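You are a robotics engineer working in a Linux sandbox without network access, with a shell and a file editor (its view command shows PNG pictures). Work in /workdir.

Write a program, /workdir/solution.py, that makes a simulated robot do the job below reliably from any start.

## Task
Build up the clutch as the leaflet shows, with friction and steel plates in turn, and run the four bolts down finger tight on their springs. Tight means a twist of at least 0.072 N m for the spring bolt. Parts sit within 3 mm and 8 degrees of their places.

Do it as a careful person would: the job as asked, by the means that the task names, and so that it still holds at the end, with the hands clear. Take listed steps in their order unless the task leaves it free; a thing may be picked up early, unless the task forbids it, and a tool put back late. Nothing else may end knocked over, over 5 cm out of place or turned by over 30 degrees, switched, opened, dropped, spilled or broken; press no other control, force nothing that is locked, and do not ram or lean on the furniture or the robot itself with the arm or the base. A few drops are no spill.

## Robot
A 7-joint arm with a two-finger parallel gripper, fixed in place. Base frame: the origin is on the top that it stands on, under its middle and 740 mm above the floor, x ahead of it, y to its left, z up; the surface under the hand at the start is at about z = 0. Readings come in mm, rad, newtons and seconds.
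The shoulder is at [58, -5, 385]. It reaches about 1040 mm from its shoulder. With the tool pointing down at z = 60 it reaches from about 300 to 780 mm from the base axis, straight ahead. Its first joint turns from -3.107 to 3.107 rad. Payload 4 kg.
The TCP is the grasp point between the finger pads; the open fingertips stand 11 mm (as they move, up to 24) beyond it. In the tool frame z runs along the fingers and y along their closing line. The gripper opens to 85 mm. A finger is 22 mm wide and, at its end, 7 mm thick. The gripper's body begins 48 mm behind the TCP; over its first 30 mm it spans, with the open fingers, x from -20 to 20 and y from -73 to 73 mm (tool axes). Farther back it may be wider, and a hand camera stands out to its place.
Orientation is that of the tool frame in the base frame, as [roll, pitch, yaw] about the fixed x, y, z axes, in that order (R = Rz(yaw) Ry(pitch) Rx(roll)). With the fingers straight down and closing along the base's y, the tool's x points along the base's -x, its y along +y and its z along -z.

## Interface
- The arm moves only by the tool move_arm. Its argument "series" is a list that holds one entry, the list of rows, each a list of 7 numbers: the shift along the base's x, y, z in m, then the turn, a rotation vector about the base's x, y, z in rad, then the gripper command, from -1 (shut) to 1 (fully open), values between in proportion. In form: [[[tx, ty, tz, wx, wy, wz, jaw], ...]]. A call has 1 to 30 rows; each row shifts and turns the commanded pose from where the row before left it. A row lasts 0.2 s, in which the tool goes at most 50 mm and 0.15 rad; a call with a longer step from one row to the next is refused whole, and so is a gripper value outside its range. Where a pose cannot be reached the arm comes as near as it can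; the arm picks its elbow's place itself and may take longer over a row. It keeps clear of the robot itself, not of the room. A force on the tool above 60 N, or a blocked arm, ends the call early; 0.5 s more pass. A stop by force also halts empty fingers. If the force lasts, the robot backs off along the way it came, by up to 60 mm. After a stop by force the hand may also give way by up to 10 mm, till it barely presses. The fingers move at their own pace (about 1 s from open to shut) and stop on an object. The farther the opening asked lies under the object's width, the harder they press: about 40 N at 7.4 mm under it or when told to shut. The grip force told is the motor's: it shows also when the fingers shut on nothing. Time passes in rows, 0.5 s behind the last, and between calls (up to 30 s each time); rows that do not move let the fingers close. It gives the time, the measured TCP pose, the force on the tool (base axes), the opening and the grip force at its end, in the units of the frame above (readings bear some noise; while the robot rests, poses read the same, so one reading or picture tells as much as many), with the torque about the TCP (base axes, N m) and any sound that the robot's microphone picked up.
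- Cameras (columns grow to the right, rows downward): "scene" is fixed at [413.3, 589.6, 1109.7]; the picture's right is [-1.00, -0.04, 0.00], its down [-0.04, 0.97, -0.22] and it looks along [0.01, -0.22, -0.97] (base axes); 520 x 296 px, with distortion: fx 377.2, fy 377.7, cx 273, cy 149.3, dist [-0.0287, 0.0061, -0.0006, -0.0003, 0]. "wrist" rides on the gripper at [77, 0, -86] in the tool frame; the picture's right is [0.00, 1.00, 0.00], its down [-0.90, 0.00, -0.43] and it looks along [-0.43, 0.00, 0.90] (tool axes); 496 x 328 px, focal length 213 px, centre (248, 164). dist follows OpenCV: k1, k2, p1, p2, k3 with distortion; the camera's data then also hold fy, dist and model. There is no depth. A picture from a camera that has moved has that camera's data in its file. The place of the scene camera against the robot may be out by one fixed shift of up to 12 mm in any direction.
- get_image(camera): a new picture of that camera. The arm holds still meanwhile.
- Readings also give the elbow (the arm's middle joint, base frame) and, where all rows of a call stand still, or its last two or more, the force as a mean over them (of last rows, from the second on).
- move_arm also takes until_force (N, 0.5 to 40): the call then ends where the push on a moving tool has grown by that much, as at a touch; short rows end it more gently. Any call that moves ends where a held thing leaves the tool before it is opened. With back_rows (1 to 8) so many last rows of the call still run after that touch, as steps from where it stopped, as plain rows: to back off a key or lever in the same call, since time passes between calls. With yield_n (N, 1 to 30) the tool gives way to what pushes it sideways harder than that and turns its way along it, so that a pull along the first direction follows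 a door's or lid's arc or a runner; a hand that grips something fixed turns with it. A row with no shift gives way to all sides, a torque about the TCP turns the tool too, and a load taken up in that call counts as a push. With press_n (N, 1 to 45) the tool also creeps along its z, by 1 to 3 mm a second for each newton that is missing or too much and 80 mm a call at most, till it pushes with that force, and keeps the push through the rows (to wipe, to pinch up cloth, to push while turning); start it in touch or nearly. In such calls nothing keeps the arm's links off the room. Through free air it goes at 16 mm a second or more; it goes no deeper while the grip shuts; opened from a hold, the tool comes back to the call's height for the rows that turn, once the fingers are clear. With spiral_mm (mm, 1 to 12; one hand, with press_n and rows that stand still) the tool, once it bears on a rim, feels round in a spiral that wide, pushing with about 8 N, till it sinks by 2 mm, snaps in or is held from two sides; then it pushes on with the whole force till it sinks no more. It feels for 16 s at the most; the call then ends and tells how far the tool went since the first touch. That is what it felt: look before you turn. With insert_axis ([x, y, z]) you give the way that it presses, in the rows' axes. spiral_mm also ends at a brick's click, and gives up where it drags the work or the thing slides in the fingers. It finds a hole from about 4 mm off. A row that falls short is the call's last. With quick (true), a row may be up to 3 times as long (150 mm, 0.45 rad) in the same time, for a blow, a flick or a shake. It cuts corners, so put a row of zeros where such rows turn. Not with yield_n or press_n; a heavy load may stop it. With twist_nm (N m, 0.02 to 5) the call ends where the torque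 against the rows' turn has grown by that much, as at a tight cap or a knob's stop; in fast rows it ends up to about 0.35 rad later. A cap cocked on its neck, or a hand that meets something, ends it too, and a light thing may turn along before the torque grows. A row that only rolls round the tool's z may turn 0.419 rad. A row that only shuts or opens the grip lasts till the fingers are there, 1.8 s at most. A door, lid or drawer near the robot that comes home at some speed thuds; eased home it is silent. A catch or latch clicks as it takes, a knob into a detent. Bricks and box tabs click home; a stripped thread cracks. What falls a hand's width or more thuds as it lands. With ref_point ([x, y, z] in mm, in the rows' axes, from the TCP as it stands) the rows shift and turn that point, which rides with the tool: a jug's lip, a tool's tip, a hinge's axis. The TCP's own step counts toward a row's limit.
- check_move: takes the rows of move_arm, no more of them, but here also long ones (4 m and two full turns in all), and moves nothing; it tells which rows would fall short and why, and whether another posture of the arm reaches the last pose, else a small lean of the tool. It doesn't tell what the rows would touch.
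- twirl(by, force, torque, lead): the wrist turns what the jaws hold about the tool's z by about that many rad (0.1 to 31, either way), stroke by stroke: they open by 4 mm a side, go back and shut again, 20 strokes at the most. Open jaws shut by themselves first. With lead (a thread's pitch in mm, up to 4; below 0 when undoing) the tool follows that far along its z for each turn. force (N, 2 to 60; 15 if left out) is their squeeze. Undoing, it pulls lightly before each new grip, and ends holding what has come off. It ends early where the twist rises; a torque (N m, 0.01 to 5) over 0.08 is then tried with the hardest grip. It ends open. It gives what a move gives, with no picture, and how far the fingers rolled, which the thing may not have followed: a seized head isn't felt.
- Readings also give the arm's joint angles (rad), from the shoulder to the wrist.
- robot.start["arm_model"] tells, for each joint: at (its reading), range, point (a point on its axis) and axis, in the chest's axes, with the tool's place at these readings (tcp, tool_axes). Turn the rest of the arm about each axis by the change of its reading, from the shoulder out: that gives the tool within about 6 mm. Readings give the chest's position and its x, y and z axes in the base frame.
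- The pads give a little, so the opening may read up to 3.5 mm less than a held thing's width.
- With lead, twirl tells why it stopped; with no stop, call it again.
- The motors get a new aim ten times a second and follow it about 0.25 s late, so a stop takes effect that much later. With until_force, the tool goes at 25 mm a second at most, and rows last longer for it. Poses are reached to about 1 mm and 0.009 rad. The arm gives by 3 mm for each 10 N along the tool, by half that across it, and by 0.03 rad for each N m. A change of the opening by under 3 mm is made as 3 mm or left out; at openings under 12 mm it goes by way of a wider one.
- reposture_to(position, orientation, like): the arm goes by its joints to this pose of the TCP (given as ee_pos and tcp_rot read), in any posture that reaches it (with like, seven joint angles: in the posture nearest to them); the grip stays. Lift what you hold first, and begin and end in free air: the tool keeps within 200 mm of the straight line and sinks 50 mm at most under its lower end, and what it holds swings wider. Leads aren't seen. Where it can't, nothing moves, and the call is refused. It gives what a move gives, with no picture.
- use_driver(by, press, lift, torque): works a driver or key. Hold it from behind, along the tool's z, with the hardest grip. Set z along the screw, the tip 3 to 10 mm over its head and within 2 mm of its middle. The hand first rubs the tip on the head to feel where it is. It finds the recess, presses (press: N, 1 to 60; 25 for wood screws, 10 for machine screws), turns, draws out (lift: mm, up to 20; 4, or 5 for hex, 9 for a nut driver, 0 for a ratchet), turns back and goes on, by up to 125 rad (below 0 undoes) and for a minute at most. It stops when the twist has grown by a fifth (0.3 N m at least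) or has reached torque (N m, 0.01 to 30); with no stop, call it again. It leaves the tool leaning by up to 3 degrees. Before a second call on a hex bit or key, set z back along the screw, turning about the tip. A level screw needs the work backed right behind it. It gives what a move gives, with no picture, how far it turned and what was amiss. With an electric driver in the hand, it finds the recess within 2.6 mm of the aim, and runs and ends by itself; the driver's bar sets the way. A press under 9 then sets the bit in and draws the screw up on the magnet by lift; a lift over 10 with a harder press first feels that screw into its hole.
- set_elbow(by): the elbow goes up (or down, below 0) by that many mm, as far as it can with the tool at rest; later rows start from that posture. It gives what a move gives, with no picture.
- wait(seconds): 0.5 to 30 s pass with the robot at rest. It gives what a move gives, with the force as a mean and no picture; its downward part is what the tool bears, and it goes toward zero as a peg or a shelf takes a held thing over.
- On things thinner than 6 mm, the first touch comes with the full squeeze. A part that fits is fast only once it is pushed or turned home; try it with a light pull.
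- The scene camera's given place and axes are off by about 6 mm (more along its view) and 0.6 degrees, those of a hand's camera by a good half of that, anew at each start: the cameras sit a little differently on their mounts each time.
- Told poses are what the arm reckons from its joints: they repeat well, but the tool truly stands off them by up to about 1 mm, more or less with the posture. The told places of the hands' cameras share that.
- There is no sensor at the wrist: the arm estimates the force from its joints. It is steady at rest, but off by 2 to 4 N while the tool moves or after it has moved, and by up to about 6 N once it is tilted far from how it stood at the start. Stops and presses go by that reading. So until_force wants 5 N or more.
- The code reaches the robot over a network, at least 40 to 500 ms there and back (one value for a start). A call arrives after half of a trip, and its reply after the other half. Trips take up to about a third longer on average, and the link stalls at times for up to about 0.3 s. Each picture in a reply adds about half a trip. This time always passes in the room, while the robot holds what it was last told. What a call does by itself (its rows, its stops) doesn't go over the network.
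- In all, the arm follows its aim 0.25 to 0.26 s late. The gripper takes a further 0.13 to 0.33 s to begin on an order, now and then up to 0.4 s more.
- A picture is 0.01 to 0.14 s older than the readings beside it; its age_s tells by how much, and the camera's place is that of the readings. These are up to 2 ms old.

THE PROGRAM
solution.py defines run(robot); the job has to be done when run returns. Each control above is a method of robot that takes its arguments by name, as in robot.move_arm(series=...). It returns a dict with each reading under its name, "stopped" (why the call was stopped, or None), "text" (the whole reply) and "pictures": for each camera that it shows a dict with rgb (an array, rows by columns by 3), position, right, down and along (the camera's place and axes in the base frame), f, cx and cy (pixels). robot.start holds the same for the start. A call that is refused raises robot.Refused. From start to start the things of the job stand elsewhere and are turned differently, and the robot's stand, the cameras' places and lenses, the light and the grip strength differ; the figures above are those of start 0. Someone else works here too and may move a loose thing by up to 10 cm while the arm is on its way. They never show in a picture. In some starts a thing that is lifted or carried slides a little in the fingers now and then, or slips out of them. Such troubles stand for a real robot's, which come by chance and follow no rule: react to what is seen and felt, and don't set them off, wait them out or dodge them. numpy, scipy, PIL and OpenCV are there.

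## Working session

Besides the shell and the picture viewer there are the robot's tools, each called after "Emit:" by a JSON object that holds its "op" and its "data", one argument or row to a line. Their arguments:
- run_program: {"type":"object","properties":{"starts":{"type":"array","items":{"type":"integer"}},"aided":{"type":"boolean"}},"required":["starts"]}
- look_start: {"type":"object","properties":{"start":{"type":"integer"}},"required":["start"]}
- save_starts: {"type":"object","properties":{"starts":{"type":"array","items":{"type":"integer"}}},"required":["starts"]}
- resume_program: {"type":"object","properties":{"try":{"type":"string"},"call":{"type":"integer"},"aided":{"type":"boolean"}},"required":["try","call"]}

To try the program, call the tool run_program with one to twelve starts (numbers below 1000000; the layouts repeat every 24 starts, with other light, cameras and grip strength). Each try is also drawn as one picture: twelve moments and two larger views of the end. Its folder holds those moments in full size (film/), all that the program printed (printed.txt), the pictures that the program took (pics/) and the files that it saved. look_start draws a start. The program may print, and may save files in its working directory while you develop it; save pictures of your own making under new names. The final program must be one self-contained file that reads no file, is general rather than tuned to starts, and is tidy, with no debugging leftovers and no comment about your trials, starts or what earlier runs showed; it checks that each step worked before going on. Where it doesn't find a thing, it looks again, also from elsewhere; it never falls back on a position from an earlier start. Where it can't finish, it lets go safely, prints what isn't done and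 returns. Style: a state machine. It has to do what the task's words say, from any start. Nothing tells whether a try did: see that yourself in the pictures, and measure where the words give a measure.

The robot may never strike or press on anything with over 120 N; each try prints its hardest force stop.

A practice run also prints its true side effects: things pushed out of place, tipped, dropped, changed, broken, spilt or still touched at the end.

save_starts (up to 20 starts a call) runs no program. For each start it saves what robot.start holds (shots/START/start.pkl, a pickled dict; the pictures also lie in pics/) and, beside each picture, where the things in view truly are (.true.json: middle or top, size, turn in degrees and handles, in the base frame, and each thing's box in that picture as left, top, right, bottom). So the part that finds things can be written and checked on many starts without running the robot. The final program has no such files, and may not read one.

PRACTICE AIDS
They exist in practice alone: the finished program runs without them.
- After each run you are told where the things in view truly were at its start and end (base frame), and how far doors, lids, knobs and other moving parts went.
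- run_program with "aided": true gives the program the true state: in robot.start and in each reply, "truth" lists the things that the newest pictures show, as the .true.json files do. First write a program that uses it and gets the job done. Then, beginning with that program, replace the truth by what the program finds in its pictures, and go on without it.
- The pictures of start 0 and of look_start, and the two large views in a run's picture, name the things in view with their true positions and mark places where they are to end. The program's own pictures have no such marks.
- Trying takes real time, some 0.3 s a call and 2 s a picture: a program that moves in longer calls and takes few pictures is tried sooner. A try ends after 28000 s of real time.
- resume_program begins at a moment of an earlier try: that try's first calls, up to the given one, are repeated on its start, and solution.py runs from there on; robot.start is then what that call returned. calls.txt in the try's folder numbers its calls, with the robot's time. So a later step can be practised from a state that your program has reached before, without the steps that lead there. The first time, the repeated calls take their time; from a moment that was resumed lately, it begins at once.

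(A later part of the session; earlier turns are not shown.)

Emit:
{"op": "run_program", "data": {
  "starts": [252,253,254,255,256,257,258,259,260,261,262,263],
  "aided": false
}}

```text
start 252: the program ran to its end; ended at 2470 s after 996 calls; force stops 0; side effects: none; picture: runs/031_start252/film.png
truly, at the start (base frame, mm): friction plate middle [613.0, 430.0, 14.0], turned -127.0 degrees; steel plate middle [261.0, -57.0, 13.0], turned -122.0 degrees; friction plate middle [479.0, 351.0, 14.0], turned -127.0 degrees; steel plate middle [161.0, -166.0, 13.0], turned -100.0 degrees; friction plate middle [693.0, 296.0, 14.0], turned -127.0 degrees; steel plate middle [376.0, -163.0, 13.0], turned -78.0 degrees; friction plate middle [559.0, 216.0, 14.0], turned -127.0 degrees; clutch pressure plate middle [353.0, -326.0, 9.0], turned -28.0 degrees; release bearing middle [293.0, 56.0, 24.0], turned -134.0 degrees; clutch spring middle [421.0, 188.0, 34.0], turned -134.0 degrees; clutch spring middle [389.0, 155.0, 34.0], turned -134.0 degrees; clutch spring middle [357.0, 122.0, 34.0], turned -134.0 degrees; clutch spring middle [325.0, 89.0, 34.0], turned -134.0 degrees; spring bolt middle [389.0, -30.0, 12.0], turned -102.0 degrees; spring bolt middle [531.0, 123.0, 10.0], turned 161.0 degrees; spring bolt middle [497.0, -86.0, 10.0], turned -45.0 degrees
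truly, at the end (base frame, mm): friction plate middle [467.0, 14.0, 57.0], turned -135.0 degrees; clutch pressure plate middle [466.0, 14.0, 67.0], turned 45.0 degrees; release bearing middle [466.0, 14.0, 76.0], turned -119.0 degrees; lifter pin middle [466.0, 14.0, 79.0], turned -79.0 degrees; spring bolt middle [467.0, -14.0, 88.0], turned 177.0 degrees; spring bolt middle [495.0, 14.0, 88.0], turned 130.0 degrees; spring bolt middle [439.0, 14.0, 88.0], turned 54.0 degrees; spring bolt middle [467.0, 42.0, 88.0], turned 103.0 degrees; spring block middle [381.0, 94.0, 14.0], turned -133.0 degrees; clutch leaflet middle [643.0, -166.0, 133.0], turned -136.0 degrees; steel plate rest middle [268.0, -165.0, 6.0], turned -133.0 degrees
Trouble: no clear way to a pose
Trouble: the bolt did not go in
The clutch is built up and its four bolts are finger tight.

start 253: the program ran to its end; ended at 3422 s after 1198 calls; force stops 0; side effects: none; picture: runs/031_start253/film.png
truly, at the start (base frame, mm): friction plate middle [135.0, 820.0, 14.0], turned -61.0 degrees; steel plate middle [220.0, 210.0, 13.0], turned -74.0 degrees; friction plate middle [153.0, 665.0, 14.0], turned -61.0 degrees; steel plate middle [232.0, 62.0, 13.0], turned -52.0 degrees; friction plate middle [290.0, 838.0, 14.0], turned -61.0 degrees; steel plate middle [375.0, 222.0, 13.0], turned -30.0 degrees; friction plate middle [308.0, 683.0, 14.0], turned -61.0 degrees; clutch pressure plate middle [345.0, 253.0, 23.0], turned 81.0 degrees; release bearing middle [147.0, 348.0, 24.0], turned -90.0 degrees; lifter pin middle [73.0, 516.0, 12.0], turned -88.0 degrees; clutch spring middle [147.0, 532.0, 34.0], turned -90.0 degrees; clutch spring middle [147.0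, 486.0, 34.0], turned -90.0 degrees; clutch spring middle [147.0, 440.0, 34.0], turned -90.0 degrees; clutch spring middle [147.0, 394.0, 34.0], turned -90.0 degrees; spring bolt middle [346.0, 553.0, 10.0], turned 153.0 degrees; spring bolt middle [90.0, 457.0, 10.0], turned 109.0 degrees
truly, at the end (base frame, mm): friction plate middle [135.0, 820.0, 14.0], turned -61.0 degrees; steel plate middle [220.0, 210.0, 13.0], turned -74.0 degrees; friction plate middle [153.0, 665.0, 14.0], turned -61.0 degrees; steel plate middle [232.0, 62.0, 13.0], turned -52.0 degrees; friction plate middle [290.0, 838.0, 14.0], turned -61.0 degrees; steel plate middle [375.0, 222.0, 13.0], turned -30.0 degrees; friction plate middle [308.0, 683.0, 14.0], turned -61.0 degrees; clutch pressure plate middle [345.0, 253.0, 23.0], turned 81.0 degrees; release bearing middle [147.0, 348.0, 24.0], turned -90.0 degrees; spring bolt middle [90.0, 457.0, 10.0], turned 109.0 degrees; spring bolt middle [59.0, 298.0, 10.0], turned -141.0 degrees; largest countershaft gear middle [180.0, -615.0, 8.0], turned -90.0 degrees; kick spindle middle [385.0, -215.0, 58.0], turned -90.0 degrees; large mainshaft gear middle [170.0, -215.0, 7.0], turned -90.0 degrees; shift fork middle [250.0, -210.0, 8.0], turned 0.0 degrees
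Trouble: the clutch basket was not found
Trouble: the clutch basket was not found
Trouble: the clutch basket was not found
Trouble: the clutch basket was not found
Trouble: the clutch basket was not found
Trouble: the clutch basket was not found
Trouble: the clutch basket was not found
Trouble: the clutch basket was not found
Trouble: the clutch basket was not found
Trouble: the clutch basket was not found
Trouble: the clutch basket was not found
Trouble: the clutch basket was not found
Trouble: the clutch basket was not found
Trouble: the clutch basket was not found
Trouble: the clutch basket was not found
Trouble: the clutch basket was not found
Trouble: the clutch basket was not found
Trouble: the clutch basket was not found
Trouble: the clutch basket was not found
Trouble: the clutch basket was not found
Trouble: the clutch basket was not found
Trouble: the clutch basket was not found
Trouble: the clutch basket was not found
Trouble: the clutch basket was not found
Trouble: the clutch basket was not found
Trouble: the clutch basket was not found
Trouble: the clutch basket was not found
Trouble: the clutch basket was not found
Trouble: the clutch basket was not found
Trouble: the clutch basket was not found
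Trouble: the clutch basket was not found
Trouble: the basket could not be measured
Trouble: the clutch basket was not found
Trouble: the clutch basket was not found
Trouble: the clutch basket was not found
Trouble: the clutch basket was not found
Trouble: the clutch basket was not found
Trouble: the clutch basket was not found
Trouble: the clutch basket was not found
Trouble: the clutch basket was not found
Trouble: the clutch basket was not found
Not done: fit a friction plate, fit a steel plate, fit a friction plate, fit a steel plate, fit a friction plate, fit a steel plate, fit a friction plate, fit a pressure plate, fit a release bearing, fit a lifter pin, fit a spring, fit a spring, fit a spring, fit a spring, fit a bolt, fit a bolt, fit a bolt, fit a bolt, tighten a bolt, tighten a bolt, tighten a bolt, tighten a bolt

start 254: the program ran to its end; ended at 2875 s after 1075 calls; force stops 0; side effects: none; picture: runs/031_start254/film.png
truly, at the start (base frame, mm): friction plate middle [202.0, 226.0, 14.0], turned -39.0 degrees; steel plate middle [640.0, -281.0, 13.0], turned -35.0 degrees; friction plate middle [276.0, 89.0, 14.0], turned -39.0 degrees; steel plate middle [742.0, -388.0, 13.0], turned -13.0 degrees; friction plate middle [340.0, 300.0, 14.0], turned -39.0 degrees; steel plate middle [753.0, -173.0, 13.0], turned 9.0 degrees; friction plate middle [413.0, 162.0, 14.0], turned -39.0 degrees; clutch pressure plate middle [782.0, -276.0, 19.0], turned -45.0 degrees; release bearing middle [507.0, -215.0, 24.0], turned -43.0 degrees; lifter pin middle [342.0, -142.0, 12.0], turned 95.0 degrees; clutch spring middle [373.0, -89.0, 34.0], turned -43.0 degrees; clutch spring middle [406.0, -121.0, 34.0], turned -43.0 degrees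; clutch spring middle [440.0, -152.0, 34.0], turned -43.0 degrees; clutch spring middle [473.0, -184.0, 34.0], turned -43.0 degrees; spring bolt middle [286.0, -181.0, 10.0], turned 41.0 degrees; spring bolt middle [322.0, -107.0, 10.0], turned -66.0 degrees
truly, at the end (base frame, mm): friction plate middle [552.0, -28.0, 57.0], turned -45.0 degrees; clutch pressure plate middle [552.0, -28.0, 67.0], turned -45.0 degrees; release bearing middle [552.0, -28.0, 76.0], turned 16.0 degrees; lifter pin middle [552.0, -28.0, 79.0], turned 109.0 degrees; spring bolt middle [552.0, 0.0, 88.0], turned 58.0 degrees; spring bolt middle [552.0, -56.0, 88.0], turned -179.0 degrees; spring bolt middle [524.0, -28.0, 89.0], turned -122.0 degrees; spring bolt middle [580.0, -28.0, 88.0], turned 134.0 degrees; clutch leaflet middle [741.0, 137.0, 133.0], turned -46.0 degrees; spring block middle [456.0, -135.0, 14.0], turned -43.0 degrees; friction plate rest middle [307.0, 198.0, 6.0], turned -63.0 degrees; steel plate rest middle [747.0, -280.0, 6.0], turned -46.0 degrees
Trouble: the bolt is not seen where it was
Trouble: the bolt is not where it was thought to be
The clutch is built up and its four bolts are finger tight.

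start 255: the program ran to its end; ended at 2397 s after 932 calls; force stops 0; side effects: none; picture: runs/031_start255/film.png
truly, at the start (base frame, mm): friction plate middle [229.0, 659.0, 14.0], turned -59.0 degrees; steel plate middle [273.0, 87.0, 13.0], turned -76.0 degrees; friction plate middle [252.0, 505.0, 14.0], turned -59.0 degrees; steel plate middle [281.0, -61.0, 13.0], turned -54.0 degrees; friction plate middle [383.0, 683.0, 14.0], turned -59.0 degrees; steel plate middle [428.0, 96.0, 13.0], turned -32.0 degrees; friction plate middle [406.0, 528.0, 14.0], turned -59.0 degrees; clutch pressure plate middle [345.0, 11.0, 19.0], turned -95.0 degrees; release bearing middle [197.0, 198.0, 24.0], turned -90.0 degrees; lifter pin middle [501.0, 274.0, 12.0], turned 76.0 degrees; clutch spring middle [197.0, 382.0, 34.0], turned -90.0 degrees; clutch spring middle [197.0, 336.0, 34.0], turned -90.0 degrees; clutch spring middle [197.0, 290.0, 34.0], turned -90.0 degrees; clutch spring middle [197.0, 244.0, 34.0], turned -90.0 degrees; spring bolt middle [96.0, 284.0, 10.0], turned 173.0 degrees; spring bolt middle [455.0, 375.0, 10.0], turned 78.0 degrees
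truly, at the end (base frame, mm): friction plate middle [370.0, 290.0, 57.0], turned 180.0 degrees; clutch pressure plate middle [370.0, 290.0, 67.0], turned -90.0 degrees; release bearing middle [370.0, 290.0, 76.0], turned -77.0 degrees; lifter pin middle [370.0, 289.0, 79.0], turned 58.0 degrees; spring bolt middle [350.0, 270.0, 88.0], turned -45.0 degrees; spring bolt middle [390.0, 310.0, 88.0], turned -134.0 degrees; spring bolt middle [350.0, 310.0, 89.0], turned 5.0 degrees; spring bolt middle [390.0, 270.0, 88.0], turned -32.0 degrees; spring block middle [220.0, 290.0, 14.0], turned -90.0 degrees; clutch leaflet middle [624.0, 290.0, 133.0], turned -90.0 degrees; steel plate rest middle [355.0, 18.0, 6.0], turned -87.0 degrees; friction plate rest middle [318.0, 594.0, 6.0], turned -81.0 degrees
Trouble: the part slipped out of the fingers
The clutch is built up and its four bolts are finger tight.

start 256: the program ran to its end; ended at 2307 s after 891 calls; force stops 0; side effects: none; picture: runs/031_start256/film.png
truly, at the start (base frame, mm): friction plate middle [785.0, -245.0, 14.0], turned -167.0 degrees; steel plate middle [193.0, -206.0, 13.0], turned -170.0 degrees; friction plate middle [631.0, -219.0, 14.0], turned -167.0 degrees; steel plate middle [45.0, -204.0, 13.0], turned -148.0 degrees; friction plate middle [759.0, -398.0, 14.0], turned -167.0 degrees; steel plate middle [192.0, -362.0, 13.0], turned -126.0 degrees; friction plate middle [605.0, -373.0, 14.0], turned -167.0 degrees; clutch pressure plate middle [88.0, -443.0, 15.0], turned 33.0 degrees; release bearing middle [298.0, -197.0, 24.0], turned -180.0 degrees; lifter pin middle [504.0, -354.0, 12.0], turned -108.0 degrees; clutch spring middle [482.0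, -197.0, 34.0], turned -180.0 degrees; clutch spring middle [436.0, -197.0, 34.0], turned -180.0 degrees; clutch spring middle [390.0, -197.0, 34.0], turned -180.0 degrees; clutch spring middle [344.0, -197.0, 34.0], turned -180.0 degrees; spring bolt middle [423.0, -271.0, 7.0], turned -12.0 degrees; spring bolt middle [478.0, -337.0, 12.0], turned 35.0 degrees
truly, at the end (base frame, mm): friction plate middle [390.0, -370.0, 57.0], turned -180.0 degrees; clutch pressure plate middle [390.0, -370.0, 67.0], turned 0.0 degrees; release bearing middle [390.0, -370.0, 76.0], turned -168.0 degrees; lifter pin middle [390.0, -370.0, 79.0], turned -123.0 degrees; spring bolt middle [370.0, -390.0, 88.0], turned -166.0 degrees; spring bolt middle [410.0, -350.0, 88.0], turned 98.0 degrees; spring bolt middle [410.0, -390.0, 88.0], turned 157.0 degrees; spring bolt middle [370.0, -350.0, 88.0], turned -12.0 degrees; spring block middle [390.0, -219.0, 14.0], turned -180.0 degrees; clutch leaflet middle [390.0, -624.0, 133.0], turned 180.0 degrees; steel plate rest middle [119.0, -283.0, 6.0], turned 179.0 degrees; friction plate rest middle [695.0, -309.0, 6.0], turned 171.0 degrees
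Trouble: the steel plate has slid in the fingers and is put back
Trouble: the bolt's thread has not caught
The clutch is built up and its four bolts are finger tight.

start 257: the program ran to its end; ended at 2606 s after 969 calls; force stops 0; side effects: none; picture: runs/031_start257/film.png
truly, at the start (base frame, mm): friction plate middle [238.0, 700.0, 14.0], turned -74.0 degrees; steel plate middle [223.0, 110.0, 13.0], turned -68.0 degrees; friction plate middle [220.0, 545.0, 14.0], turned -74.0 degrees; steel plate middle [252.0, -35.0, 18.0], turned -46.0 degrees; friction plate middle [393.0, 682.0, 14.0], turned -74.0 degrees; steel plate middle [376.0, 140.0, 13.0], turned -24.0 degrees; friction plate middle [375.0, 527.0, 14.0], turned -74.0 degrees; clutch pressure plate middle [304.0, -47.0, 20.0], turned 113.0 degrees; release bearing middle [208.0, 239.0, 24.0], turned -85.0 degrees; lifter pin middle [107.0, 354.0, 12.0], turned -111.0 degrees; clutch spring middle [192.0, 422.0, 34.0], turned -85.0 degrees; clutch spring middle [196.0, 376.0, 34.0], turned -85.0 degrees; clutch spring middle [200.0, 331.0, 34.0], turned -85.0 degrees; clutch spring middle [204.0, 285.0, 34.0], turned -85.0 degrees; spring bolt middle [307.0, 248.0, 10.0], turned 61.0 degrees; spring bolt middle [443.0, 250.0, 12.0], turned -65.0 degrees
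truly, at the end (base frame, mm): friction plate middle [370.0, 340.0, 57.0], turned -90.0 degrees; clutch pressure plate middle [370.0, 340.0, 67.0], turned 89.0 degrees; release bearing middle [370.0, 340.0, 76.0], turned -72.0 degrees; lifter pin middle [370.0, 340.0, 79.0], turned -171.0 degrees; clutch spring middle [390.0, 360.0, 77.0], turned -72.0 degrees; clutch spring middle [351.0, 360.0, 77.0], turned -147.0 degrees; spring bolt middle [350.0, 320.0, 88.0], turned -106.0 degrees; spring bolt middle [390.0, 320.0, 88.0], turned -57.0 degrees; spring bolt middle [350.0, 360.0, 89.0], turned -97.0 degrees; spring bolt middle [390.0, 360.0, 88.0], turned -82.0 degrees; spring block middle [223.0, 333.0, 14.0], turned -85.0 degrees; clutch leaflet middle [624.0, 340.0, 133.0], turned -90.0 degrees; friction plate rest middle [307.0, 613.0, 6.0], turned -97.0 degrees; steel plate rest middle [313.0, 52.0, 6.0], turned -79.0 degrees
Trouble: the bolt's thread has not caught
Trouble: the part slipped out of the fingers
The clutch is built up and its four bolts are finger tight.

start 258: the program ran to its end; ended at 2193 s after 841 calls; force stops 0; side effects: none; picture: runs/031_start258/film.png
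truly, at the start (base frame, mm): friction plate middle [774.0, 451.0, 14.0], turned -102.0 degrees; steel plate middle [367.0, -12.0, 13.0], turned -119.0 degrees; friction plate middle [685.0, 323.0, 14.0], turned -102.0 degrees; steel plate middle [271.0, -124.0, 13.0], turned -97.0 degrees; friction plate middle [902.0, 362.0, 14.0], turned -102.0 degrees; steel plate middle [486.0, -113.0, 13.0], turned -75.0 degrees; friction plate middle [813.0, 234.0, 14.0], turned -102.0 degrees; clutch pressure plate middle [418.0, -307.0, 16.0], turned -6.0 degrees; release bearing middle [421.0, 142.0, 24.0], turned -135.0 degrees; lifter pin middle [739.0, 82.0, 12.0], turned -37.0 degrees; clutch spring middle [551.0, 272.0, 34.0], turned -135.0 degrees; clutch spring middle [518.0, 240.0, 34.0], turned -135.0 degrees; clutch spring middle [486.0, 207.0, 34.0], turned -135.0 degrees; clutch spring middle [453.0, 175.0, 34.0], turned -135.0 degrees; spring bolt middle [519.0, 379.0, 10.0], turned -158.0 degrees; spring bolt middle [398.0, 278.0, 10.0], turned 164.0 degrees
truly, at the end (base frame, mm): friction plate middle [608.0, 85.0, 57.0], turned 180.0 degrees; clutch pressure plate middle [608.0, 85.0, 67.0], turned 45.0 degrees; release bearing middle [608.0, 85.0, 76.0], turned -103.0 degrees; lifter pin middle [608.0, 85.0, 79.0], turned -22.0 degrees; clutch spring middle [609.0, 113.0, 77.0], turned -90.0 degrees; clutch spring middle [580.0, 85.0, 76.0], turned 180.0 degrees; spring bolt middle [636.0, 85.0, 88.0], turned -31.0 degrees; spring bolt middle [608.0, 57.0, 88.0], turned 19.0 degrees; spring bolt middle [580.0, 85.0, 88.0], turned 66.0 degrees; spring bolt middle [608.0, 113.0, 89.0], turned -132.0 degrees; spring block middle [502.0, 191.0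, 14.0], turned -135.0 degrees; clutch leaflet middle [811.0, -78.0, 133.0], turned -136.0 degrees; steel plate rest middle [378.0, -118.0, 6.0], turned -130.0 degrees; friction plate rest middle [794.0, 343.0, 6.0], turned -125.0 degrees
The clutch is built up and its four bolts are finger tight.

start 259: the program ran to its end; ended at 2382 s after 886 calls; force stops 0; side effects: none; picture: runs/031_start259/film.png
truly, at the start (base frame, mm): friction plate middle [801.0, 372.0, 14.0], turned -121.0 degrees; steel plate middle [325.0, 13.0, 13.0], turned -124.0 degrees; friction plate middle [676.0, 278.0, 14.0], turned -121.0 degrees; steel plate middle [221.0, -92.0, 13.0], turned -102.0 degrees; friction plate middle [895.0, 247.0, 14.0], turned -121.0 degrees; steel plate middle [436.0, -97.0, 13.0], turned -80.0 degrees; friction plate middle [770.0, 153.0, 14.0], turned -121.0 degrees; clutch pressure plate middle [329.0, -6.0, 23.0], turned -17.0 degrees; release bearing middle [385.0, 107.0, 24.0], turned -135.0 degrees; lifter pin middle [501.0, 99.0, 12.0], turned 98.0 degrees; clutch spring middle [516.0, 237.0, 34.0], turned -135.0 degrees; clutch spring middle [483.0, 204.0, 34.0], turned -135.0 degrees; clutch spring middle [450.0, 172.0, 34.0], turned -135.0 degrees; clutch spring middle [418.0, 139.0, 34.0], turned -135.0 degrees; spring bolt middle [471.0, 325.0, 10.0], turned -64.0 degrees; spring bolt middle [604.0, -83.0, 10.0], turned -47.0 degrees
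truly, at the end (base frame, mm): friction plate middle [573.0, 50.0, 57.0], turned -90.0 degrees; clutch pressure plate middle [573.0, 50.0, 67.0], turned 45.0 degrees; release bearing middle [572.0, 50.0, 76.0], turned -105.0 degrees; lifter pin middle [572.0, 50.0, 79.0], turned 76.0 degrees; spring bolt middle [601.0, 49.0, 88.0], turned -35.0 degrees; spring bolt middle [573.0, 21.0, 88.0], turned -5.0 degrees; spring bolt middle [545.0, 49.0, 88.0], turned 85.0 degrees; spring bolt middle [573.0, 77.0, 89.0], turned 159.0 degrees; spring block middle [467.0, 156.0, 14.0], turned -135.0 degrees; clutch leaflet middle [753.0, -138.0, 133.0], turned -135.0 degrees; steel plate rest middle [333.0, -91.0, 6.0], turned -135.0 degrees; friction plate rest middle [785.0, 263.0, 6.0], turned -143.0 degrees
Trouble: the bolt has slid in the fingers
The clutch is built up and its four bolts are finger tight.

start 260: the program ran to its end; ended at 2481 s after 950 calls; force stops 0; side effects: none; picture: runs/031_start260/film.png
truly, at the start (base frame, mm): friction plate middle [671.0, 362.0, 14.0], turned -156.0 degrees; steel plate middle [93.0, 425.0, 13.0], turned -180.0 degrees; friction plate middle [515.0, 357.0, 14.0], turned -156.0 degrees; steel plate middle [-52.0, 453.0, 13.0], turned -158.0 degrees; friction plate middle [676.0, 206.0, 14.0], turned -156.0 degrees; steel plate middle [64.0, 272.0, 13.0], turned -136.0 degrees; friction plate middle [520.0, 201.0, 14.0], turned -156.0 degrees; clutch pressure plate middle [-51.0, 275.0, 21.0], turned 106.0 degrees; release bearing middle [198.0, 403.0, 24.0], turned -180.0 degrees; lifter pin middle [286.0, 119.0, 12.0], turned 30.0 degrees; clutch spring middle [382.0, 403.0, 34.0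], turned 180.0 degrees; clutch spring middle [336.0, 403.0, 34.0], turned 180.0 degrees; clutch spring middle [290.0, 403.0, 34.0], turned 180.0 degrees; clutch spring middle [244.0, 403.0, 34.0], turned 180.0 degrees; spring bolt middle [341.0, 454.0, 10.0], turned -69.0 degrees; spring bolt middle [196.0, 291.0, 10.0], turned -96.0 degrees
truly, at the end (base frame, mm): friction plate middle [290.0, 230.0, 57.0], turned 0.0 degrees; clutch pressure plate middle [290.0, 229.0, 67.0], turned 0.0 degrees; release bearing middle [290.0, 229.0, 76.0], turned 149.0 degrees; lifter pin middle [289.0, 229.0, 79.0], turned 0.0 degrees; spring bolt middle [270.0, 250.0, 88.0], turned 12.0 degrees; spring bolt middle [270.0, 210.0, 88.0], turned 103.0 degrees; spring bolt middle [310.0, 250.0, 89.0], turned 84.0 degrees; spring bolt middle [310.0, 210.0, 88.0], turned 0.0 degrees; clutch leaflet middle [388.0, -10.0, 133.0], turned -180.0 degrees; spring block middle [290.0, 380.0, 14.0], turned -180.0 degrees; friction plate rest middle [595.0, 282.0, 6.0], turned -178.0 degrees; steel plate rest middle [6.0, 363.0, 6.0], turned 169.0 degrees
The clutch is built up and its four bolts are finger tight.

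start 261: the program ran to its end; ended at 2470 s after 1034 calls; force stops 0; side effects: none; picture: runs/031_start261/film.png
truly, at the start (base frame, mm): friction plate middle [709.0, 353.0, 14.0], turned -114.0 degrees; steel plate middle [308.0, -82.0, 13.0], turned -115.0 degrees; friction plate middle [596.0, 246.0, 14.0], turned -114.0 degrees; steel plate middle [221.0, -202.0, 13.0], turned -93.0 degrees; friction plate middle [816.0, 239.0, 14.0], turned -114.0 degrees; steel plate middle [434.0, -173.0, 13.0], turned -71.0 degrees; friction plate middle [703.0, 132.0, 14.0], turned -114.0 degrees; clutch pressure plate middle [459.0, -59.0, 19.0], turned -98.0 degrees; release bearing middle [350.0, 71.0, 24.0], turned -135.0 degrees; lifter pin middle [362.0, 185.0, 12.0], turned -115.0 degrees; clutch spring middle [480.0, 201.0, 34.0], turned -135.0 degrees; clutch spring middle [415.0, 136.0, 34.0], turned -135.0 degrees; clutch spring middle [383.0, 104.0, 34.0], turned -135.0 degrees; spring bolt middle [391.0, 233.0, 10.0], turned 88.0 degrees; spring bolt middle [280.0, 151.0, 10.0], turned 40.0 degrees; spring bolt middle [432.0, 261.0, 10.0], turned 146.0 degrees
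truly, at the end (base frame, mm): friction plate middle [538.0, 14.0, 57.0], turned -90.0 degrees; clutch pressure plate middle [537.0, 14.0, 67.0], turned -45.0 degrees; release bearing middle [537.0, 15.0, 76.0], turned -120.0 degrees; lifter pin middle [537.0, 15.0, 79.0], turned -129.0 degrees; spring bolt middle [537.0, -14.0, 88.0], turned 161.0 degrees; spring bolt middle [537.0, 42.0, 89.0], turned -135.0 degrees; spring bolt middle [565.0, 14.0, 88.0], turned 166.0 degrees; spring bolt middle [509.0, 14.0, 88.0], turned 85.0 degrees; spring block middle [431.0, 120.0, 14.0], turned -135.0 degrees; clutch leaflet middle [685.0, -205.0, 133.0], turned -135.0 degrees; friction plate rest middle [706.0, 242.0, 6.0], turned -137.0 degrees; steel plate rest middle [327.0, -188.0, 6.0], turned -126.0 degrees
truly, parts that move: brown mailer right inner wall turns from 90 (shut) to 0 (open) degrees: 0 at the start, 0 to 0 on the way, 0 at the end
Trouble: the part slipped out of the fingers
Trouble: the part slipped out of the fingers
Trouble: the bolt is not where it was thought to be
Trouble: the part slipped out of the fingers
Trouble: the bolt is not where it was thought to be
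Trouble: the bolt is not seen where it was
Trouble: the bolt is not where it was thought to be
The clutch is built up and its four bolts are finger tight.

start 262: the program ran to its end; ended at 2345 s after 965 calls; force stops 0; side effects: none; picture: runs/031_start262/film.png
truly, at the start (base frame, mm): friction plate middle [148.0, 285.0, 14.0], turned -42.0 degrees; steel plate middle [538.0, -211.0, 13.0], turned -27.0 degrees; friction plate middle [215.0, 144.0, 14.0], turned -42.0 degrees; steel plate middle [655.0, -301.0, 13.0], turned -5.0 degrees; friction plate middle [290.0, 352.0, 14.0], turned -42.0 degrees; steel plate middle [633.0, -87.0, 13.0], turned 17.0 degrees; friction plate middle [356.0, 210.0, 14.0], turned -42.0 degrees; clutch pressure plate middle [813.0, -147.0, 17.0], turned -177.0 degrees; release bearing middle [424.0, -145.0, 24.0], turned -45.0 degrees; lifter pin middle [607.0, 54.0, 12.0], turned 86.0 degrees; clutch spring middle [293.0, -15.0, 34.0], turned -45.0 degrees; clutch spring middle [326.0, -47.0, 34.0], turned -45.0 degrees; clutch spring middle [359.0, -80.0, 34.0], turned -45.0 degrees; clutch spring middle [391.0, -112.0, 34.0], turned -45.0 degrees; spring bolt middle [382.0, 12.0, 10.0], turned -124.0 degrees; spring bolt middle [559.0, 145.0, 10.0], turned 24.0 degrees
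truly, at the end (base frame, mm): friction plate middle [481.0, 43.0, 57.0], turned -45.0 degrees; clutch pressure plate middle [481.0, 42.0, 67.0], turned 135.0 degrees; release bearing middle [480.0, 42.0, 76.0], turned -55.0 degrees; lifter pin middle [480.0, 42.0, 79.0], turned 72.0 degrees; clutch spring middle [509.0, 42.0, 77.0], turned -31.0 degrees; clutch spring middle [453.0, 42.0, 77.0], turned 0.0 degrees; clutch spring middle [481.0, 15.0, 76.0], turned -106.0 degrees; spring bolt middle [509.0, 42.0, 88.0], turned -13.0 degrees; spring bolt middle [481.0, 14.0, 88.0], turned 133.0 degrees; spring bolt middle [481.0, 70.0, 88.0], turned -76.0 degrees; spring bolt middle [453.0, 42.0, 89.0], turned -172.0 degrees; spring block middle [375.0, -64.0, 14.0], turned -45.0 degrees; clutch leaflet middle [660.0, 222.0, 133.0], turned -45.0 degrees; steel plate rest middle [644.0, -194.0, 6.0], turned -38.0 degrees; friction plate rest middle [252.0, 248.0, 6.0], turned -65.0 degrees
Trouble: the pressure plate is not seen where it was
Trouble: no clear way to a pose
The clutch is built up and its four bolts are finger tight.

start 263: the program ran to its end; ended at 2502 s after 998 calls; force stops 0; side effects: none; picture: runs/031_start263/film.png
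truly, at the start (base frame, mm): friction plate middle [197.0, 717.0, 14.0], turned -69.0 degrees; steel plate middle [262.0, 135.0, 13.0], turned -84.0 degrees; friction plate middle [193.0, 561.0, 14.0], turned -69.0 degrees; steel plate middle [250.0, -12.0, 13.0], turned -62.0 degrees; friction plate middle [353.0, 713.0, 14.0], turned -69.0 degrees; steel plate middle [418.0, 123.0, 13.0], turned -40.0 degrees; friction plate middle [349.0, 557.0, 14.0], turned -69.0 degrees; clutch pressure plate middle [411.0, 171.0, 23.0], turned -40.0 degrees; release bearing middle [198.0, 235.0, 24.0], turned -94.0 degrees; lifter pin middle [476.0, 276.0, 12.0], turned -67.0 degrees; clutch spring middle [211.0, 418.0, 34.0], turned -94.0 degrees; clutch spring middle [208.0, 372.0, 34.0], turned -94.0 degrees; clutch spring middle [205.0, 326.0, 34.0], turned -94.0 degrees; clutch spring middle [201.0, 280.0, 34.0], turned -94.0 degrees; spring bolt middle [455.0, 440.0, 10.0], turned -122.0 degrees; spring bolt middle [309.0, 396.0, 18.0], turned -146.0 degrees
truly, at the end (base frame, mm): friction plate middle [370.0, 340.0, 57.0], turned -90.0 degrees; clutch pressure plate middle [370.0, 340.0, 67.0], turned 0.0 degrees; release bearing middle [370.0, 339.0, 76.0], turned -65.0 degrees; lifter pin middle [371.0, 339.0, 79.0], turned -37.0 degrees; clutch spring middle [390.0, 359.0, 76.0], turned -82.0 degrees; clutch spring middle [350.0, 360.0, 77.0], turned -34.0 degrees; clutch spring middle [351.0, 320.0, 77.0], turned -113.0 degrees; spring bolt middle [350.0, 320.0, 88.0], turned -9.0 degrees; spring bolt middle [390.0, 320.0, 89.0], turned 38.0 degrees; spring bolt middle [390.0, 360.0, 88.0], turned -130.0 degrees; spring bolt middle [350.0, 360.0, 89.0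], turned -7.0 degrees; spring block middle [228.0, 323.0, 14.0], turned -94.0 degrees; clutch leaflet middle [611.0, 355.0, 133.0], turned -90.0 degrees; steel plate rest middle [333.0, 49.0, 6.0], turned -94.0 degrees; friction plate rest middle [273.0, 637.0, 6.0], turned -91.0 degrees
Trouble: the part slipped out of the fingers
Trouble: the steel plate is not where it was thought to be
Trouble: the bolt was not gripped as planned
Trouble: the part slipped out of the fingers
The clutch is built up and its four bolts are finger tight.
```

```bash
cd /workdir; cp solution.py final_031.py; ls runs/031_start253 runs/031_start253/pics | head -30; head -30 runs/031_start253/calls.txt | cut -c1-260; sed -n 1,150p src/d_shapes.py
```

```text
runs/031_start253:
calls.txt
film
film.png
pics
printed.txt
solution.py

runs/031_start253/pics:
000_scene.json
000_scene.png
000_wrist.json
000_wrist.png
001_scene.json
001_scene.png
003_wrist.json
003_wrist.png
008_wrist.json
008_wrist.png
010_wrist.json
010_wrist.png
015_wrist.json
015_wrist.png
020_wrist.json
020_wrist.png
022_wrist.json
022_wrist.png
025_wrist.json
025_wrist.png
027_wrist.json
1 0.1 s get_image
2 3.4 s reposture_to
3 3.6 s get_image
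4 10.7 s reposture_to
5 17.3 s reposture_to
6 17.5 s get_image
7 19.5 s reposture_to
8 19.8 s get_image
9 27.4 s reposture_to
10 34.5 s reposture_to
11 34.7 s get_image
12 42.0 s reposture_to
13 48.7 s reposture_to
14 48.9 s get_image
15 51.8 s reposture_to
16 52.0 s get_image
17 56.1 s reposture_to
18 56.3 s get_image
19 59.3 s reposture_to
20 59.5 s get_image
21 64.3 s reposture_to
22 64.5 s get_image
23 68.3 s reposture_to
24 71.4 s reposture_to
25 71.6 s get_image
26 77.0 s reposture_to
27 81.8 s reposture_to
28 82.0 s get_image
29 82.7 s get_image
30 87.8 s reposture_to
# ---------------------------------------------------------------------------------------------
# The fixed things: basket, leaflet, spring block and plate rests
# ---------------------------------------------------------------------------------------------

BASE_HALF, BASE_TOP, GEAR_RADIUS = (78.0, 72.0), 7.0, 69.0
FLANGE_TOP, HUB_TOP, RIM_TOP, POST_TOP = 41.8, 57.7, 67.0, 85.9
PLATE_PAIR, PLATE_SEAT, PLATE_TOP, BEARING_SEAT, PIN_SEAT = 4.55, 58.2, 63.7, 72.4, 67.3
SPRING_SEAT, SPRING_TOP, THREAD_START, BOLT_SEAT = 63.4, 90.3, 96.5, 90.0
POSTS = [vec(x * 19.85, y * 19.85, POST_TOP) for x, y in ((1, 1), (-1, -1), (-1, 1), (1, -1))]
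POST_HOLES = arc(3.06, POST_TOP, 16, centre=POSTS[0][:2]).repeated(4)
BASE_OUTLINE = rectangle(*BASE_HALF, BASE_TOP, 24, wall=BASE_TOP)
RIM_OUTLINE = (arc(58.9, RIM_TOP, 5, 0.2, PI / 4 - 0.2)
               + arc(61.5, RIM_TOP, 5, 0.2, PI / 4 - 0.2)).repeated(8)
BASKET_OUTLINE = (POST_HOLES + BASE_OUTLINE + RIM_OUTLINE + arc(37.9, HUB_TOP, 40)
                  + arc(6.7, 52.3, 16))


def basket_hiders(pose):
    return [Tube(pose, 74, 9, 20), Tube(pose, 61, 0, RIM_TOP - 1, 59),
            Tube(pose, 41, 0, HUB_TOP - 1, 38.5)] + [
        Tube(pose @ level(*post[:2]), 5.5, 0, POST_TOP - 1) for post in POSTS]


def basket_template(x, y):
    inside = (np.abs(x) < BASE_HALF[0]) & (np.abs(y) < BASE_HALF[1])
    around = (np.abs(x) < BASE_HALF[0] + 15) & (np.abs(y) < BASE_HALF[1] + 15)
    r = np.hypot(x, y)
    return [(inside & (r > 77), 1.0), (around & ~inside, -1.5), (r < 50, -1.0)]


def redness(picture):
    return ramp(picture.red, 0.7, 0.95)


def spot_baskets(picture):
    """Rough poses of what may be the basket on its red base, the likeliest first."""
    grid = Grid((100, 0), 800, 4.0, BASE_TOP)
    red, _ = grid.mosaic([picture], redness)
    found = grid.matches(red, basket_template, 130, np.radians(np.arange(0, 180, 6)), 6, 120)
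    ranked = []
    for score, pose in found:
        around = pose(125 * heading(np.linspace(0, 2 * PI, 60)))
        on_mat = (picture.at(picture.warm, around) < -0.05).mean()
        if score > 0.08 and 250 < flat_distance(pose.p, SHOULDER) < 700:
            ranked.append((score * (0.2 + on_mat), level(*pose.p[:2], 0, pose.yaw)))
    return [pose for _, pose in sorted(ranked, key=lambda item: -item[0])]


def locate_basket(picture, near):
    """The basket's pose in a picture from above, or None."""
    grid = Grid(near, 220, 2.0, BASE_TOP)
    red, _ = grid.mosaic([picture], redness)
    score, rough = grid.matches(red, basket_template, 130, np.radians(np.arange(0, 180, 3)), 1, 1)[0]
    fits = [fit_outline([picture], BASE_OUTLINE, level(*rough.p[:2], 0, rough.yaw + turn),
                        freedoms((10, 10, 8, 0, 0, 0.1)), (4, 3, 2, 1.5), basket_hiders)
            for turn in (0, PI / 2)]
    pose, share = max(fits, key=lambda fit: fit[1])
    if score < 0.15 or share < 0.45:
        return None
    pose, share = fit_outline([picture], BASKET_OUTLINE, pose, freedoms((5, 5, 8, 0.02, 0.02, 0.03)),
                              (2, 1.5), basket_hiders)
    return level(*pose.p[:2], 0, pose.yaw) if share > 0.52 else None


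def calibrate(pictures, basket, mount):
    """The basket's pose, the share of its edges that fit, and the error of the camera's mount."""
    marks = BASKET_OUTLINE.points[::8]
    sightings = []
    for picture in pictures:
        picture.camera = picture.told @ mount
        pose = slide_outline([picture], BASKET_OUTLINE, basket, 24, 1.5, basket_hiders)
        pose, share = fit_outline([picture], BASKET_OUTLINE, pose, freedoms((9, 9, 9, 0.02, 0.02, 0.03)),
                                  (3, 2, 2, 1.5), basket_hiders)
        if share > 0.5:
            sightings.append((picture, picture.camera.local(pose(marks))))
    if len(sightings) < 3:
        return basket, 0.0, mount

    def unpack(x):
        return level(x[0], x[1], 0, x[2]), Pose(x[3:6], rot(x[6:]))

    def misses(x):
        pose, error = unpack(x)
        return np.concatenate([x[3:6] / 5, x[6:] / 0.01] + [
            ((picture.told @ error).local(pose(marks)) - seen).ravel() * 0.2
            for picture, seen in sightings])

    first = np.r_[basket.p[:2], basket.yaw, mount.p, rotvec_of(mount.R)]
    basket, mount = unpack(optimize.least_squares(misses, first, loss="soft_l1", x_scale="jac").x)
    for picture in pictures:
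        picture.camera = picture.told @ mount
    return fit_outline(pictures, BASKET_OUTLINE, basket, freedoms((9, 9, 0, 0, 0, 0.05)), (2, 1.5, 1.5),
                       basket_hiders, mount)


def mat_colour(picture, basket):
    """The colour of the bench mat: the middle of the bluer half of what lies round the basket."""
    points = Grid(basket.p, 260, 6.0, 0).points.reshape(-1, 3)
    colours = picture.at(picture.smooth, points[picture.sees(points)])
    blue = np.log((colours[:, 2] + 6) / (colours[:, 0] + 6))
    return np.median(colours[blue > np.median(blue)], axis=0)


LEAFLET_HALF, LEAFLET_LONG, LEAFLET_LEAN = 210.0, 305.0, np.radians(30)
LEAFLET_SLOPE = Pose(np.zeros(3), rot(vec(PI / 2 + LEAFLET_LEAN, 0, 0)))


def leaflet_solid(pose, margin=0.0):
    """The leaflet whose foot is along the pose's x and which leans back toward its -y."""
    return Box(pose @ LEAFLET_SLOPE @ level(0, LEAFLET_LONG / 2, 60 - margin),
               (LEAFLET_HALF + margin, LEAFLET_LONG / 2 + margin / 4, 60))


def face_leaflet(pictures, basket):
    """The basket's pose turned so that the leaflet is on its -y side, or None if unclear."""
    x, y = np.meshgrid(np.linspace(-130, 130, 30), np.linspace(15, 130, 15))
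    sheet = (level(0, -158) @ LEAFLET_SLOPE)(np.stack([x, y, 0 * x], -1).reshape(-1, 3))
    scores = []
    for quarter in range(4):
        points = basket.turned(quarter * PI / 2)(sheet)
        shares = []
        for picture in pictures:
            seen = points[picture.sees(points)]
            paper = ((picture.at(picture.bright, seen) > 0.35) & (picture.at(picture.warm, seen) > 0.25)
                     & (picture.at(picture.warm, seen) < 0.85))
            shares.append(paper.sum() / max(len(seen), 150))
        scores.append(np.mean(shares))
    best = int(np.argmax(scores))
    return basket.turned(best * PI / 2) if scores[best] > 0.15 else None


def locate_leaflet(pictures, basket):
    """The pose of the middle of the leaflet's foot, or None."""
    sheet = rectangle(LEAFLET_HALF, LEAFLET_LONG / 2, 0, 30).moved(
        LEAFLET_SLOPE @ level(0, LEAFLET_LONG / 2))
    poses = [basket @ level(x, y, 2) for x in np.arange(-150, 151, 3) for y in range(-180, -139, 3)]
    poses.sort(key=lambda pose: flat_distance(pose.p, basket((0, -158, 0))))
    pose, share = fit_outline(pictures, sheet, poses[scan_outline(pictures, sheet, poses).argmax()],
                              freedoms((9, 9, 3, 0.03, 0.01, 0.08)), (5, 4, 3, 2, 1.5))
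    return pose if share > 0.55 else None


BLOCK_HALF, BLOCK_TOP, RAIL_TOP = (108.0, 40.0), 20.0, 12.0
WIDE_HOLE = vec(92, 23, BLOCK_TOP)
BLOCK_HOLES = sum((arc(3.5, BLOCK_TOP, 10, centre=(x, 23)) for x in (-92, -46, 0, 46)),
                  arc(5, BLOCK_TOP, 14, centre=WIDE_HOLE[:2]))
BLOCK_OUTLINE = rectangle(*BLOCK_HALF, BLOCK_TOP, 20) + BLOCK_HOLES


def locate_block(pictures, near, half, hiders):
```

View /workdir/runs/031_start253/film.png

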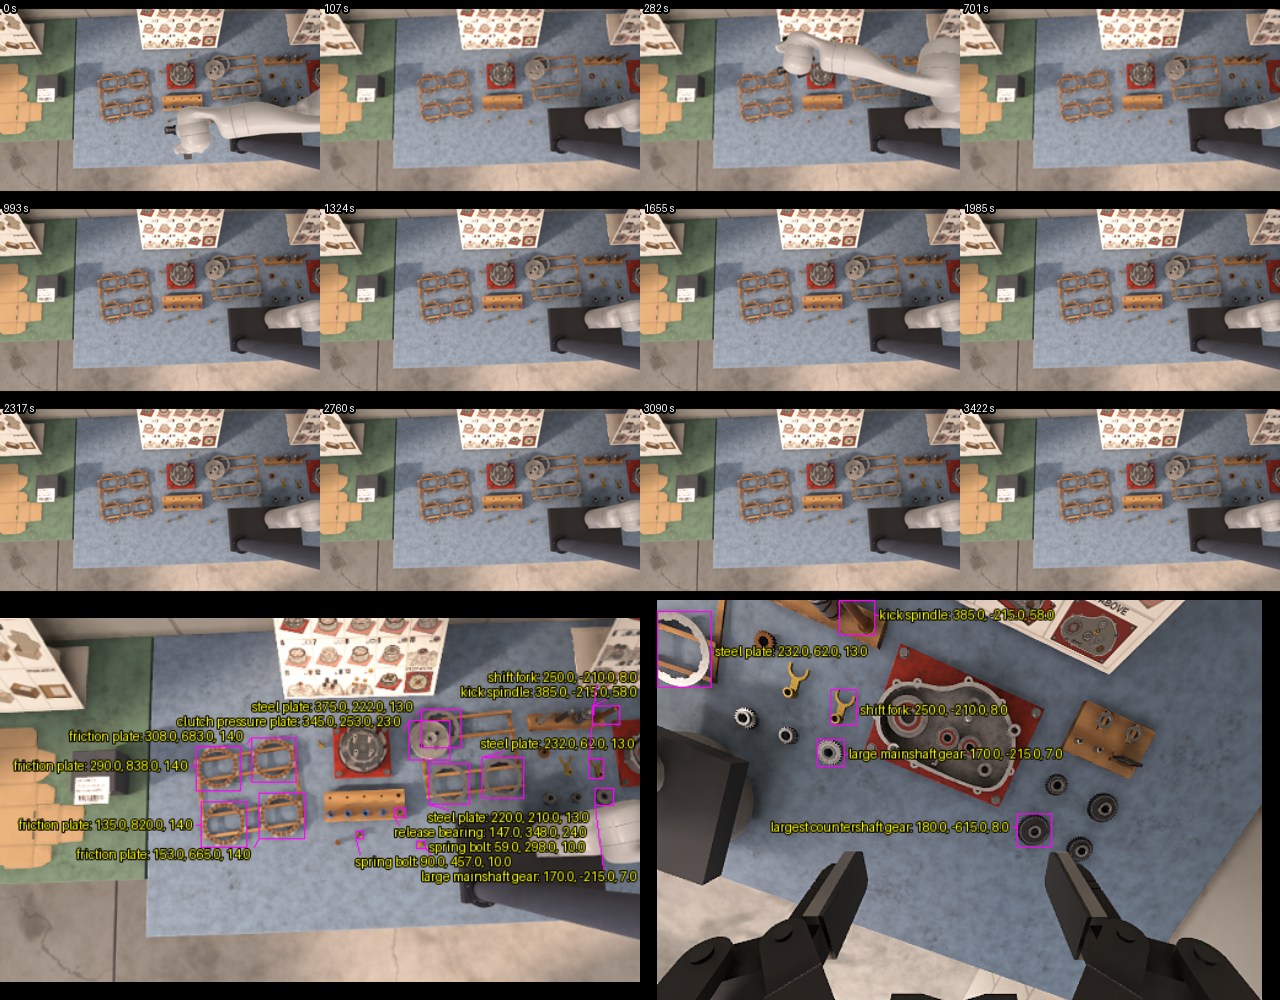

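```bash
cd /workdir && cat runs/031_start253/pics/003_wrist.json; echo; cat runs/031_start253/pics/001_scene.json; echo; sed -n 1,175p src/c_vision.py
```

```text
{"position": [267.7, 451.9, 438.2], "right": [0.3842, 0.9232, 0.0022], "down": [0.902, -0.3758, 0.2127], "along": [0.1972, -0.0797, -0.9771], "f": 213.1, "cx": 248.0, "cy": 164.0, "age_s": 0.048}
{"position": [17.3, 519.3, 1138.5], "right": [-0.0345, -0.9994, 0.0], "down": [-0.9902, 0.0342, -0.1354], "along": [0.1353, -0.0047, -0.9908], "f": 341.8, "cx": 273.0, "cy": 149.3, "fy": 342.4, "dist": [-0.0287, 0.0061, -0.0006, -0.0003, 0], "model": "radial", "age_s": 0.1}
# ---------------------------------------------------------------------------------------------
# Pictures and the fitting of outlines
# ---------------------------------------------------------------------------------------------

NO_SHIFT = Pose(np.zeros(3))
CAMERA_ON_TOOL = Pose(vec(77, 0, -86), np.array([[0, -0.902, -0.432], [1, 0, 0], [0, -0.432, 0.902]]))


def ramp(values, low, high):
    return np.clip((values - low) / (high - low), 0, 1).astype(np.float32)


def sample(image, uv):
    """Bilinear samples of an image; zero outside it."""
    flat = np.clip(uv.reshape(-1, 2), -1e4, 1e4).astype(np.float32)
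    count = len(flat)
    flat = np.vstack([flat, np.zeros((512 - count % 512, 2), np.float32)]).reshape(-1, 512, 2)
    values = cv2.remap(image, flat, None, cv2.INTER_LINEAR)
    return values.reshape(-1, *image.shape[2:])[:count].reshape(uv.shape[:-1] + image.shape[2:])


def told_camera(data):
    u, _, vt = np.linalg.svd(np.stack([data["right"], data["down"], data["along"]], 1))
    return Pose(vec(*data["position"]), u @ vt)


class Picture:
    """A picture with its camera. Those of the hand camera know the tool's pose and opening."""

    def __init__(self, data, mount=NO_SHIFT, tool=None, opening=None, mat=None):
        self.rgb = np.asarray(data["rgb"], np.float32)
        self.told = told_camera(data)
        self.camera = self.told @ mount
        self.focal = vec(data["f"], data.get("fy", data["f"]))
        self.centre = vec(data["cx"], data["cy"])
        self.dist = vec(*data["dist"]) if data.get("dist") is not None else np.zeros(5)
        self.tool, self.opening = tool, opening
        self.smooth = cv2.GaussianBlur(self.rgb, (0, 0), 0.6)
        self.free = np.ones(self.rgb.shape[:2], np.float32)
        self.free[:2], self.free[-2:], self.free[:, :2], self.free[:, -2:] = 0, 0, 0, 0
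        if tool is not None:
            self.mask_hand()
        self.set_mat(vec(100, 100, 100) if mat is None else mat)

    def set_mat(self, mat):
        """Colours are judged as log ratios to the colour of the bench mat."""
        tone = np.log((self.smooth + 6) / (mat + 6)).astype(np.float32)
        self.red = tone[..., 0] - tone[..., 1]
        self.yellow = tone[..., 1] - tone[..., 2]
        self.warm = tone[..., 0] - tone[..., 2]
        self.bright = tone[..., 1]

    def mask_hand(self):
        fingers, links = finger_points(self.opening), hand_balls(self.opening)[:-len(BODY_BALLS)]
        links = (links[:, None, :3] + 10 * np.vstack([np.eye(3), -np.eye(3)])).reshape(-1, 3)
        hand = np.zeros(self.free.shape, np.uint8)
        for points, side in itertools.product((fingers, links), (-1, 1)):
            self.fill(hand, self.tool(points[side * points[:, 1] >= 0]))
        self.fill(hand, self.tool(list(itertools.product((-20, 20), (-40, 40), (-48, -60)))))
        self.free[cv2.dilate(hand, np.ones((3, 3))) > 0] = 0

    def fill(self, mask, points, value=1):
        """Paints the convex hull of some points into a mask."""
        uv = self.project(points)
        uv = np.round(16 * uv[np.abs(uv).max(1) < 5e3]).astype(np.int32)
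        if len(uv) > 2:
            cv2.fillConvexPoly(mask, cv2.convexHull(uv), value, shift=4)

    def cover(self, solids, grow=0):
        """The pixels that the solids take up."""
        mask = np.zeros(self.free.shape, np.uint8)
        for solid in solids:
            for piece in solid.pieces():
                self.fill(mask, piece)
        return cv2.dilate(mask, np.ones((2 * grow + 1, 2 * grow + 1))) > 0

    def project(self, points):
        q = self.camera.local(points)
        xy = q[..., :2] / np.maximum(q[..., 2:], 1e-3)
        if self.dist.any():
            k1, k2, p1, p2, k3 = self.dist
            x, y = xy[..., 0], xy[..., 1]
            r2 = np.minimum(x * x + y * y, 2.5)
            gain = 1 + r2 * (k1 + r2 * (k2 + r2 * k3))
            xy = np.stack([x * gain + 2 * p1 * x * y + p2 * (r2 + 2 * x * x),
                           y * gain + p1 * (r2 + 2 * y * y) + 2 * p2 * x * y], -1)
        return self.centre + self.focal * xy

    def rays(self, uv):
        """The directions in which pixels of an undistorted picture look."""
        xy = (uv - self.centre) / self.focal
        return unit(np.concatenate([xy, np.ones_like(xy[..., :1])], -1)) @ self.camera.R.T

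    def at(self, image, points):
        return sample(image, self.project(points))

    def sees(self, points, solids=()):
        """Which points are in the picture and hidden by neither the hand nor the solids."""
        points = np.asarray(points, float)
        seen = self.at(self.free, points) > 0.99
        if solids:
            steps = np.r_[1.5:30:2.0, 30:130:5.0][:, None]
            way = points[..., None, :] + steps * unit(self.camera.p - points)[..., None, :]
            seen &= clearance(solids, way, table=False) > -0.3
        return seen

    def find_edges(self, points, tangents, reach):
        """For points of an outline: picture normals, the offsets of the nearest edges, validity."""
        uv = self.project(points)
        along = unit(self.project(points + 0.1 * tangents) - uv)
        normal = np.stack([-along[:, 1], along[:, 0]], 1)
        offsets = np.arange(-reach - 0.5, reach + 0.51, 0.25)
        profile = sample(self.smooth, uv[:, None] + offsets[:, None] * normal[:, None])
        slope = np.linalg.norm(profile[:, 4:] - profile[:, :-4], axis=-1)
        offsets = offsets[2:-2]
        best = (slope * np.exp(-0.5 * (offsets / reach) ** 2)).argmax(1)
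        peak = slope[np.arange(len(best)), best]
        near = np.abs(offsets - offsets[best][:, None]) <= 1
        weight = np.maximum(slope - 0.6 * peak[:, None], 0) * near
        offset = (weight * offsets).sum(1) / (weight.sum(1) + 1e-9)
        return normal, offset, (best > 0) & (best < len(offsets) - 1) & (peak > 6)

    def edge_strength(self, points, tangents):
        """How plainly an edge runs through each point along its tangent, from 0 to 1."""
        uv = self.project(points)
        along = 0.7 * unit(self.project(points + 0.1 * tangents) - uv)
        across = np.stack([-along[..., 1], along[..., 0]], -1)
        slopes = [np.linalg.norm(sample(self.smooth, uv + d) - sample(self.smooth, uv - d), axis=-1)
                  for d in (across, along)]
        slope = np.maximum(slopes[0] - slopes[1], 0)
        return slope / (slope + 15) * (sample(self.free, uv) > 0.99)

    def edge_planes(self):
        """For each pixel, how plain an edge is there and the normal of its plane with the camera."""
        slopes = np.stack(np.gradient(self.smooth, axis=(0, 1)), -1)
        sizes = np.linalg.norm(slopes, axis=-1)
        slope = np.take_along_axis(slopes, sizes.argmax(-1)[..., None, None], 2)[:, :, 0]
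        uv = np.moveaxis(np.indices(self.free.shape)[::-1], 0, -1)
        normal = unit(np.cross(self.rays(uv), self.rays(uv + unit(slope) * [1, -1])))
        return ramp(sizes.max(-1), 2, 7) * self.free, normal.astype(np.float32)


class Grid:
    """A level square of cells onto which pictures are laid."""

    def __init__(self, centre, half, cell, height):
        self.cell = cell
        ticks = np.arange(-int(half / cell), int(half / cell) + 1) * cell
        x, y = np.meshgrid(centre[0] + ticks, centre[1] + ticks)
        self.points = np.stack([x, y, np.full_like(x, height)], -1)

    def mosaic(self, pictures, feature):
        """A feature of the pictures on the grid, nearer cameras counting more, and where seen."""
        total, weight = 0.0, 0.0
        for picture in pictures:
            uv = picture.project(self.points)
            span = np.linalg.norm(self.points - picture.camera.p, axis=-1)
            share = (sample(picture.free, uv) > 0.99) * (300 / span) ** 10
            total, weight = total + share * sample(feature(picture), uv), weight + share
        return (total / (weight + 1e-12)).astype(np.float32), weight > 0

    def matches(self, image, template, radius, yaws, count, apart):
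        """The best places of a template as (score, level pose).

        The template maps x and y to a list of (region, weight); the score is the weighted sum of
        the image's means over the regions.
        """
        ticks = np.arange(-int(radius / self.cell), int(radius / self.cell) + 1) * self.cell
        x, y = np.meshgrid(ticks, ticks)
        best, turn = np.full(image.shape, -9.0), np.zeros(image.shape)
        for yaw in yaws:
            c, s = np.cos(yaw), np.sin(yaw)
            kernel = sum(weight * region / region.sum()
                         for region, weight in template(c * x + s * y, c * y - s * x))
            score = cv2.filter2D(image, -1, kernel.astype(np.float32),
```

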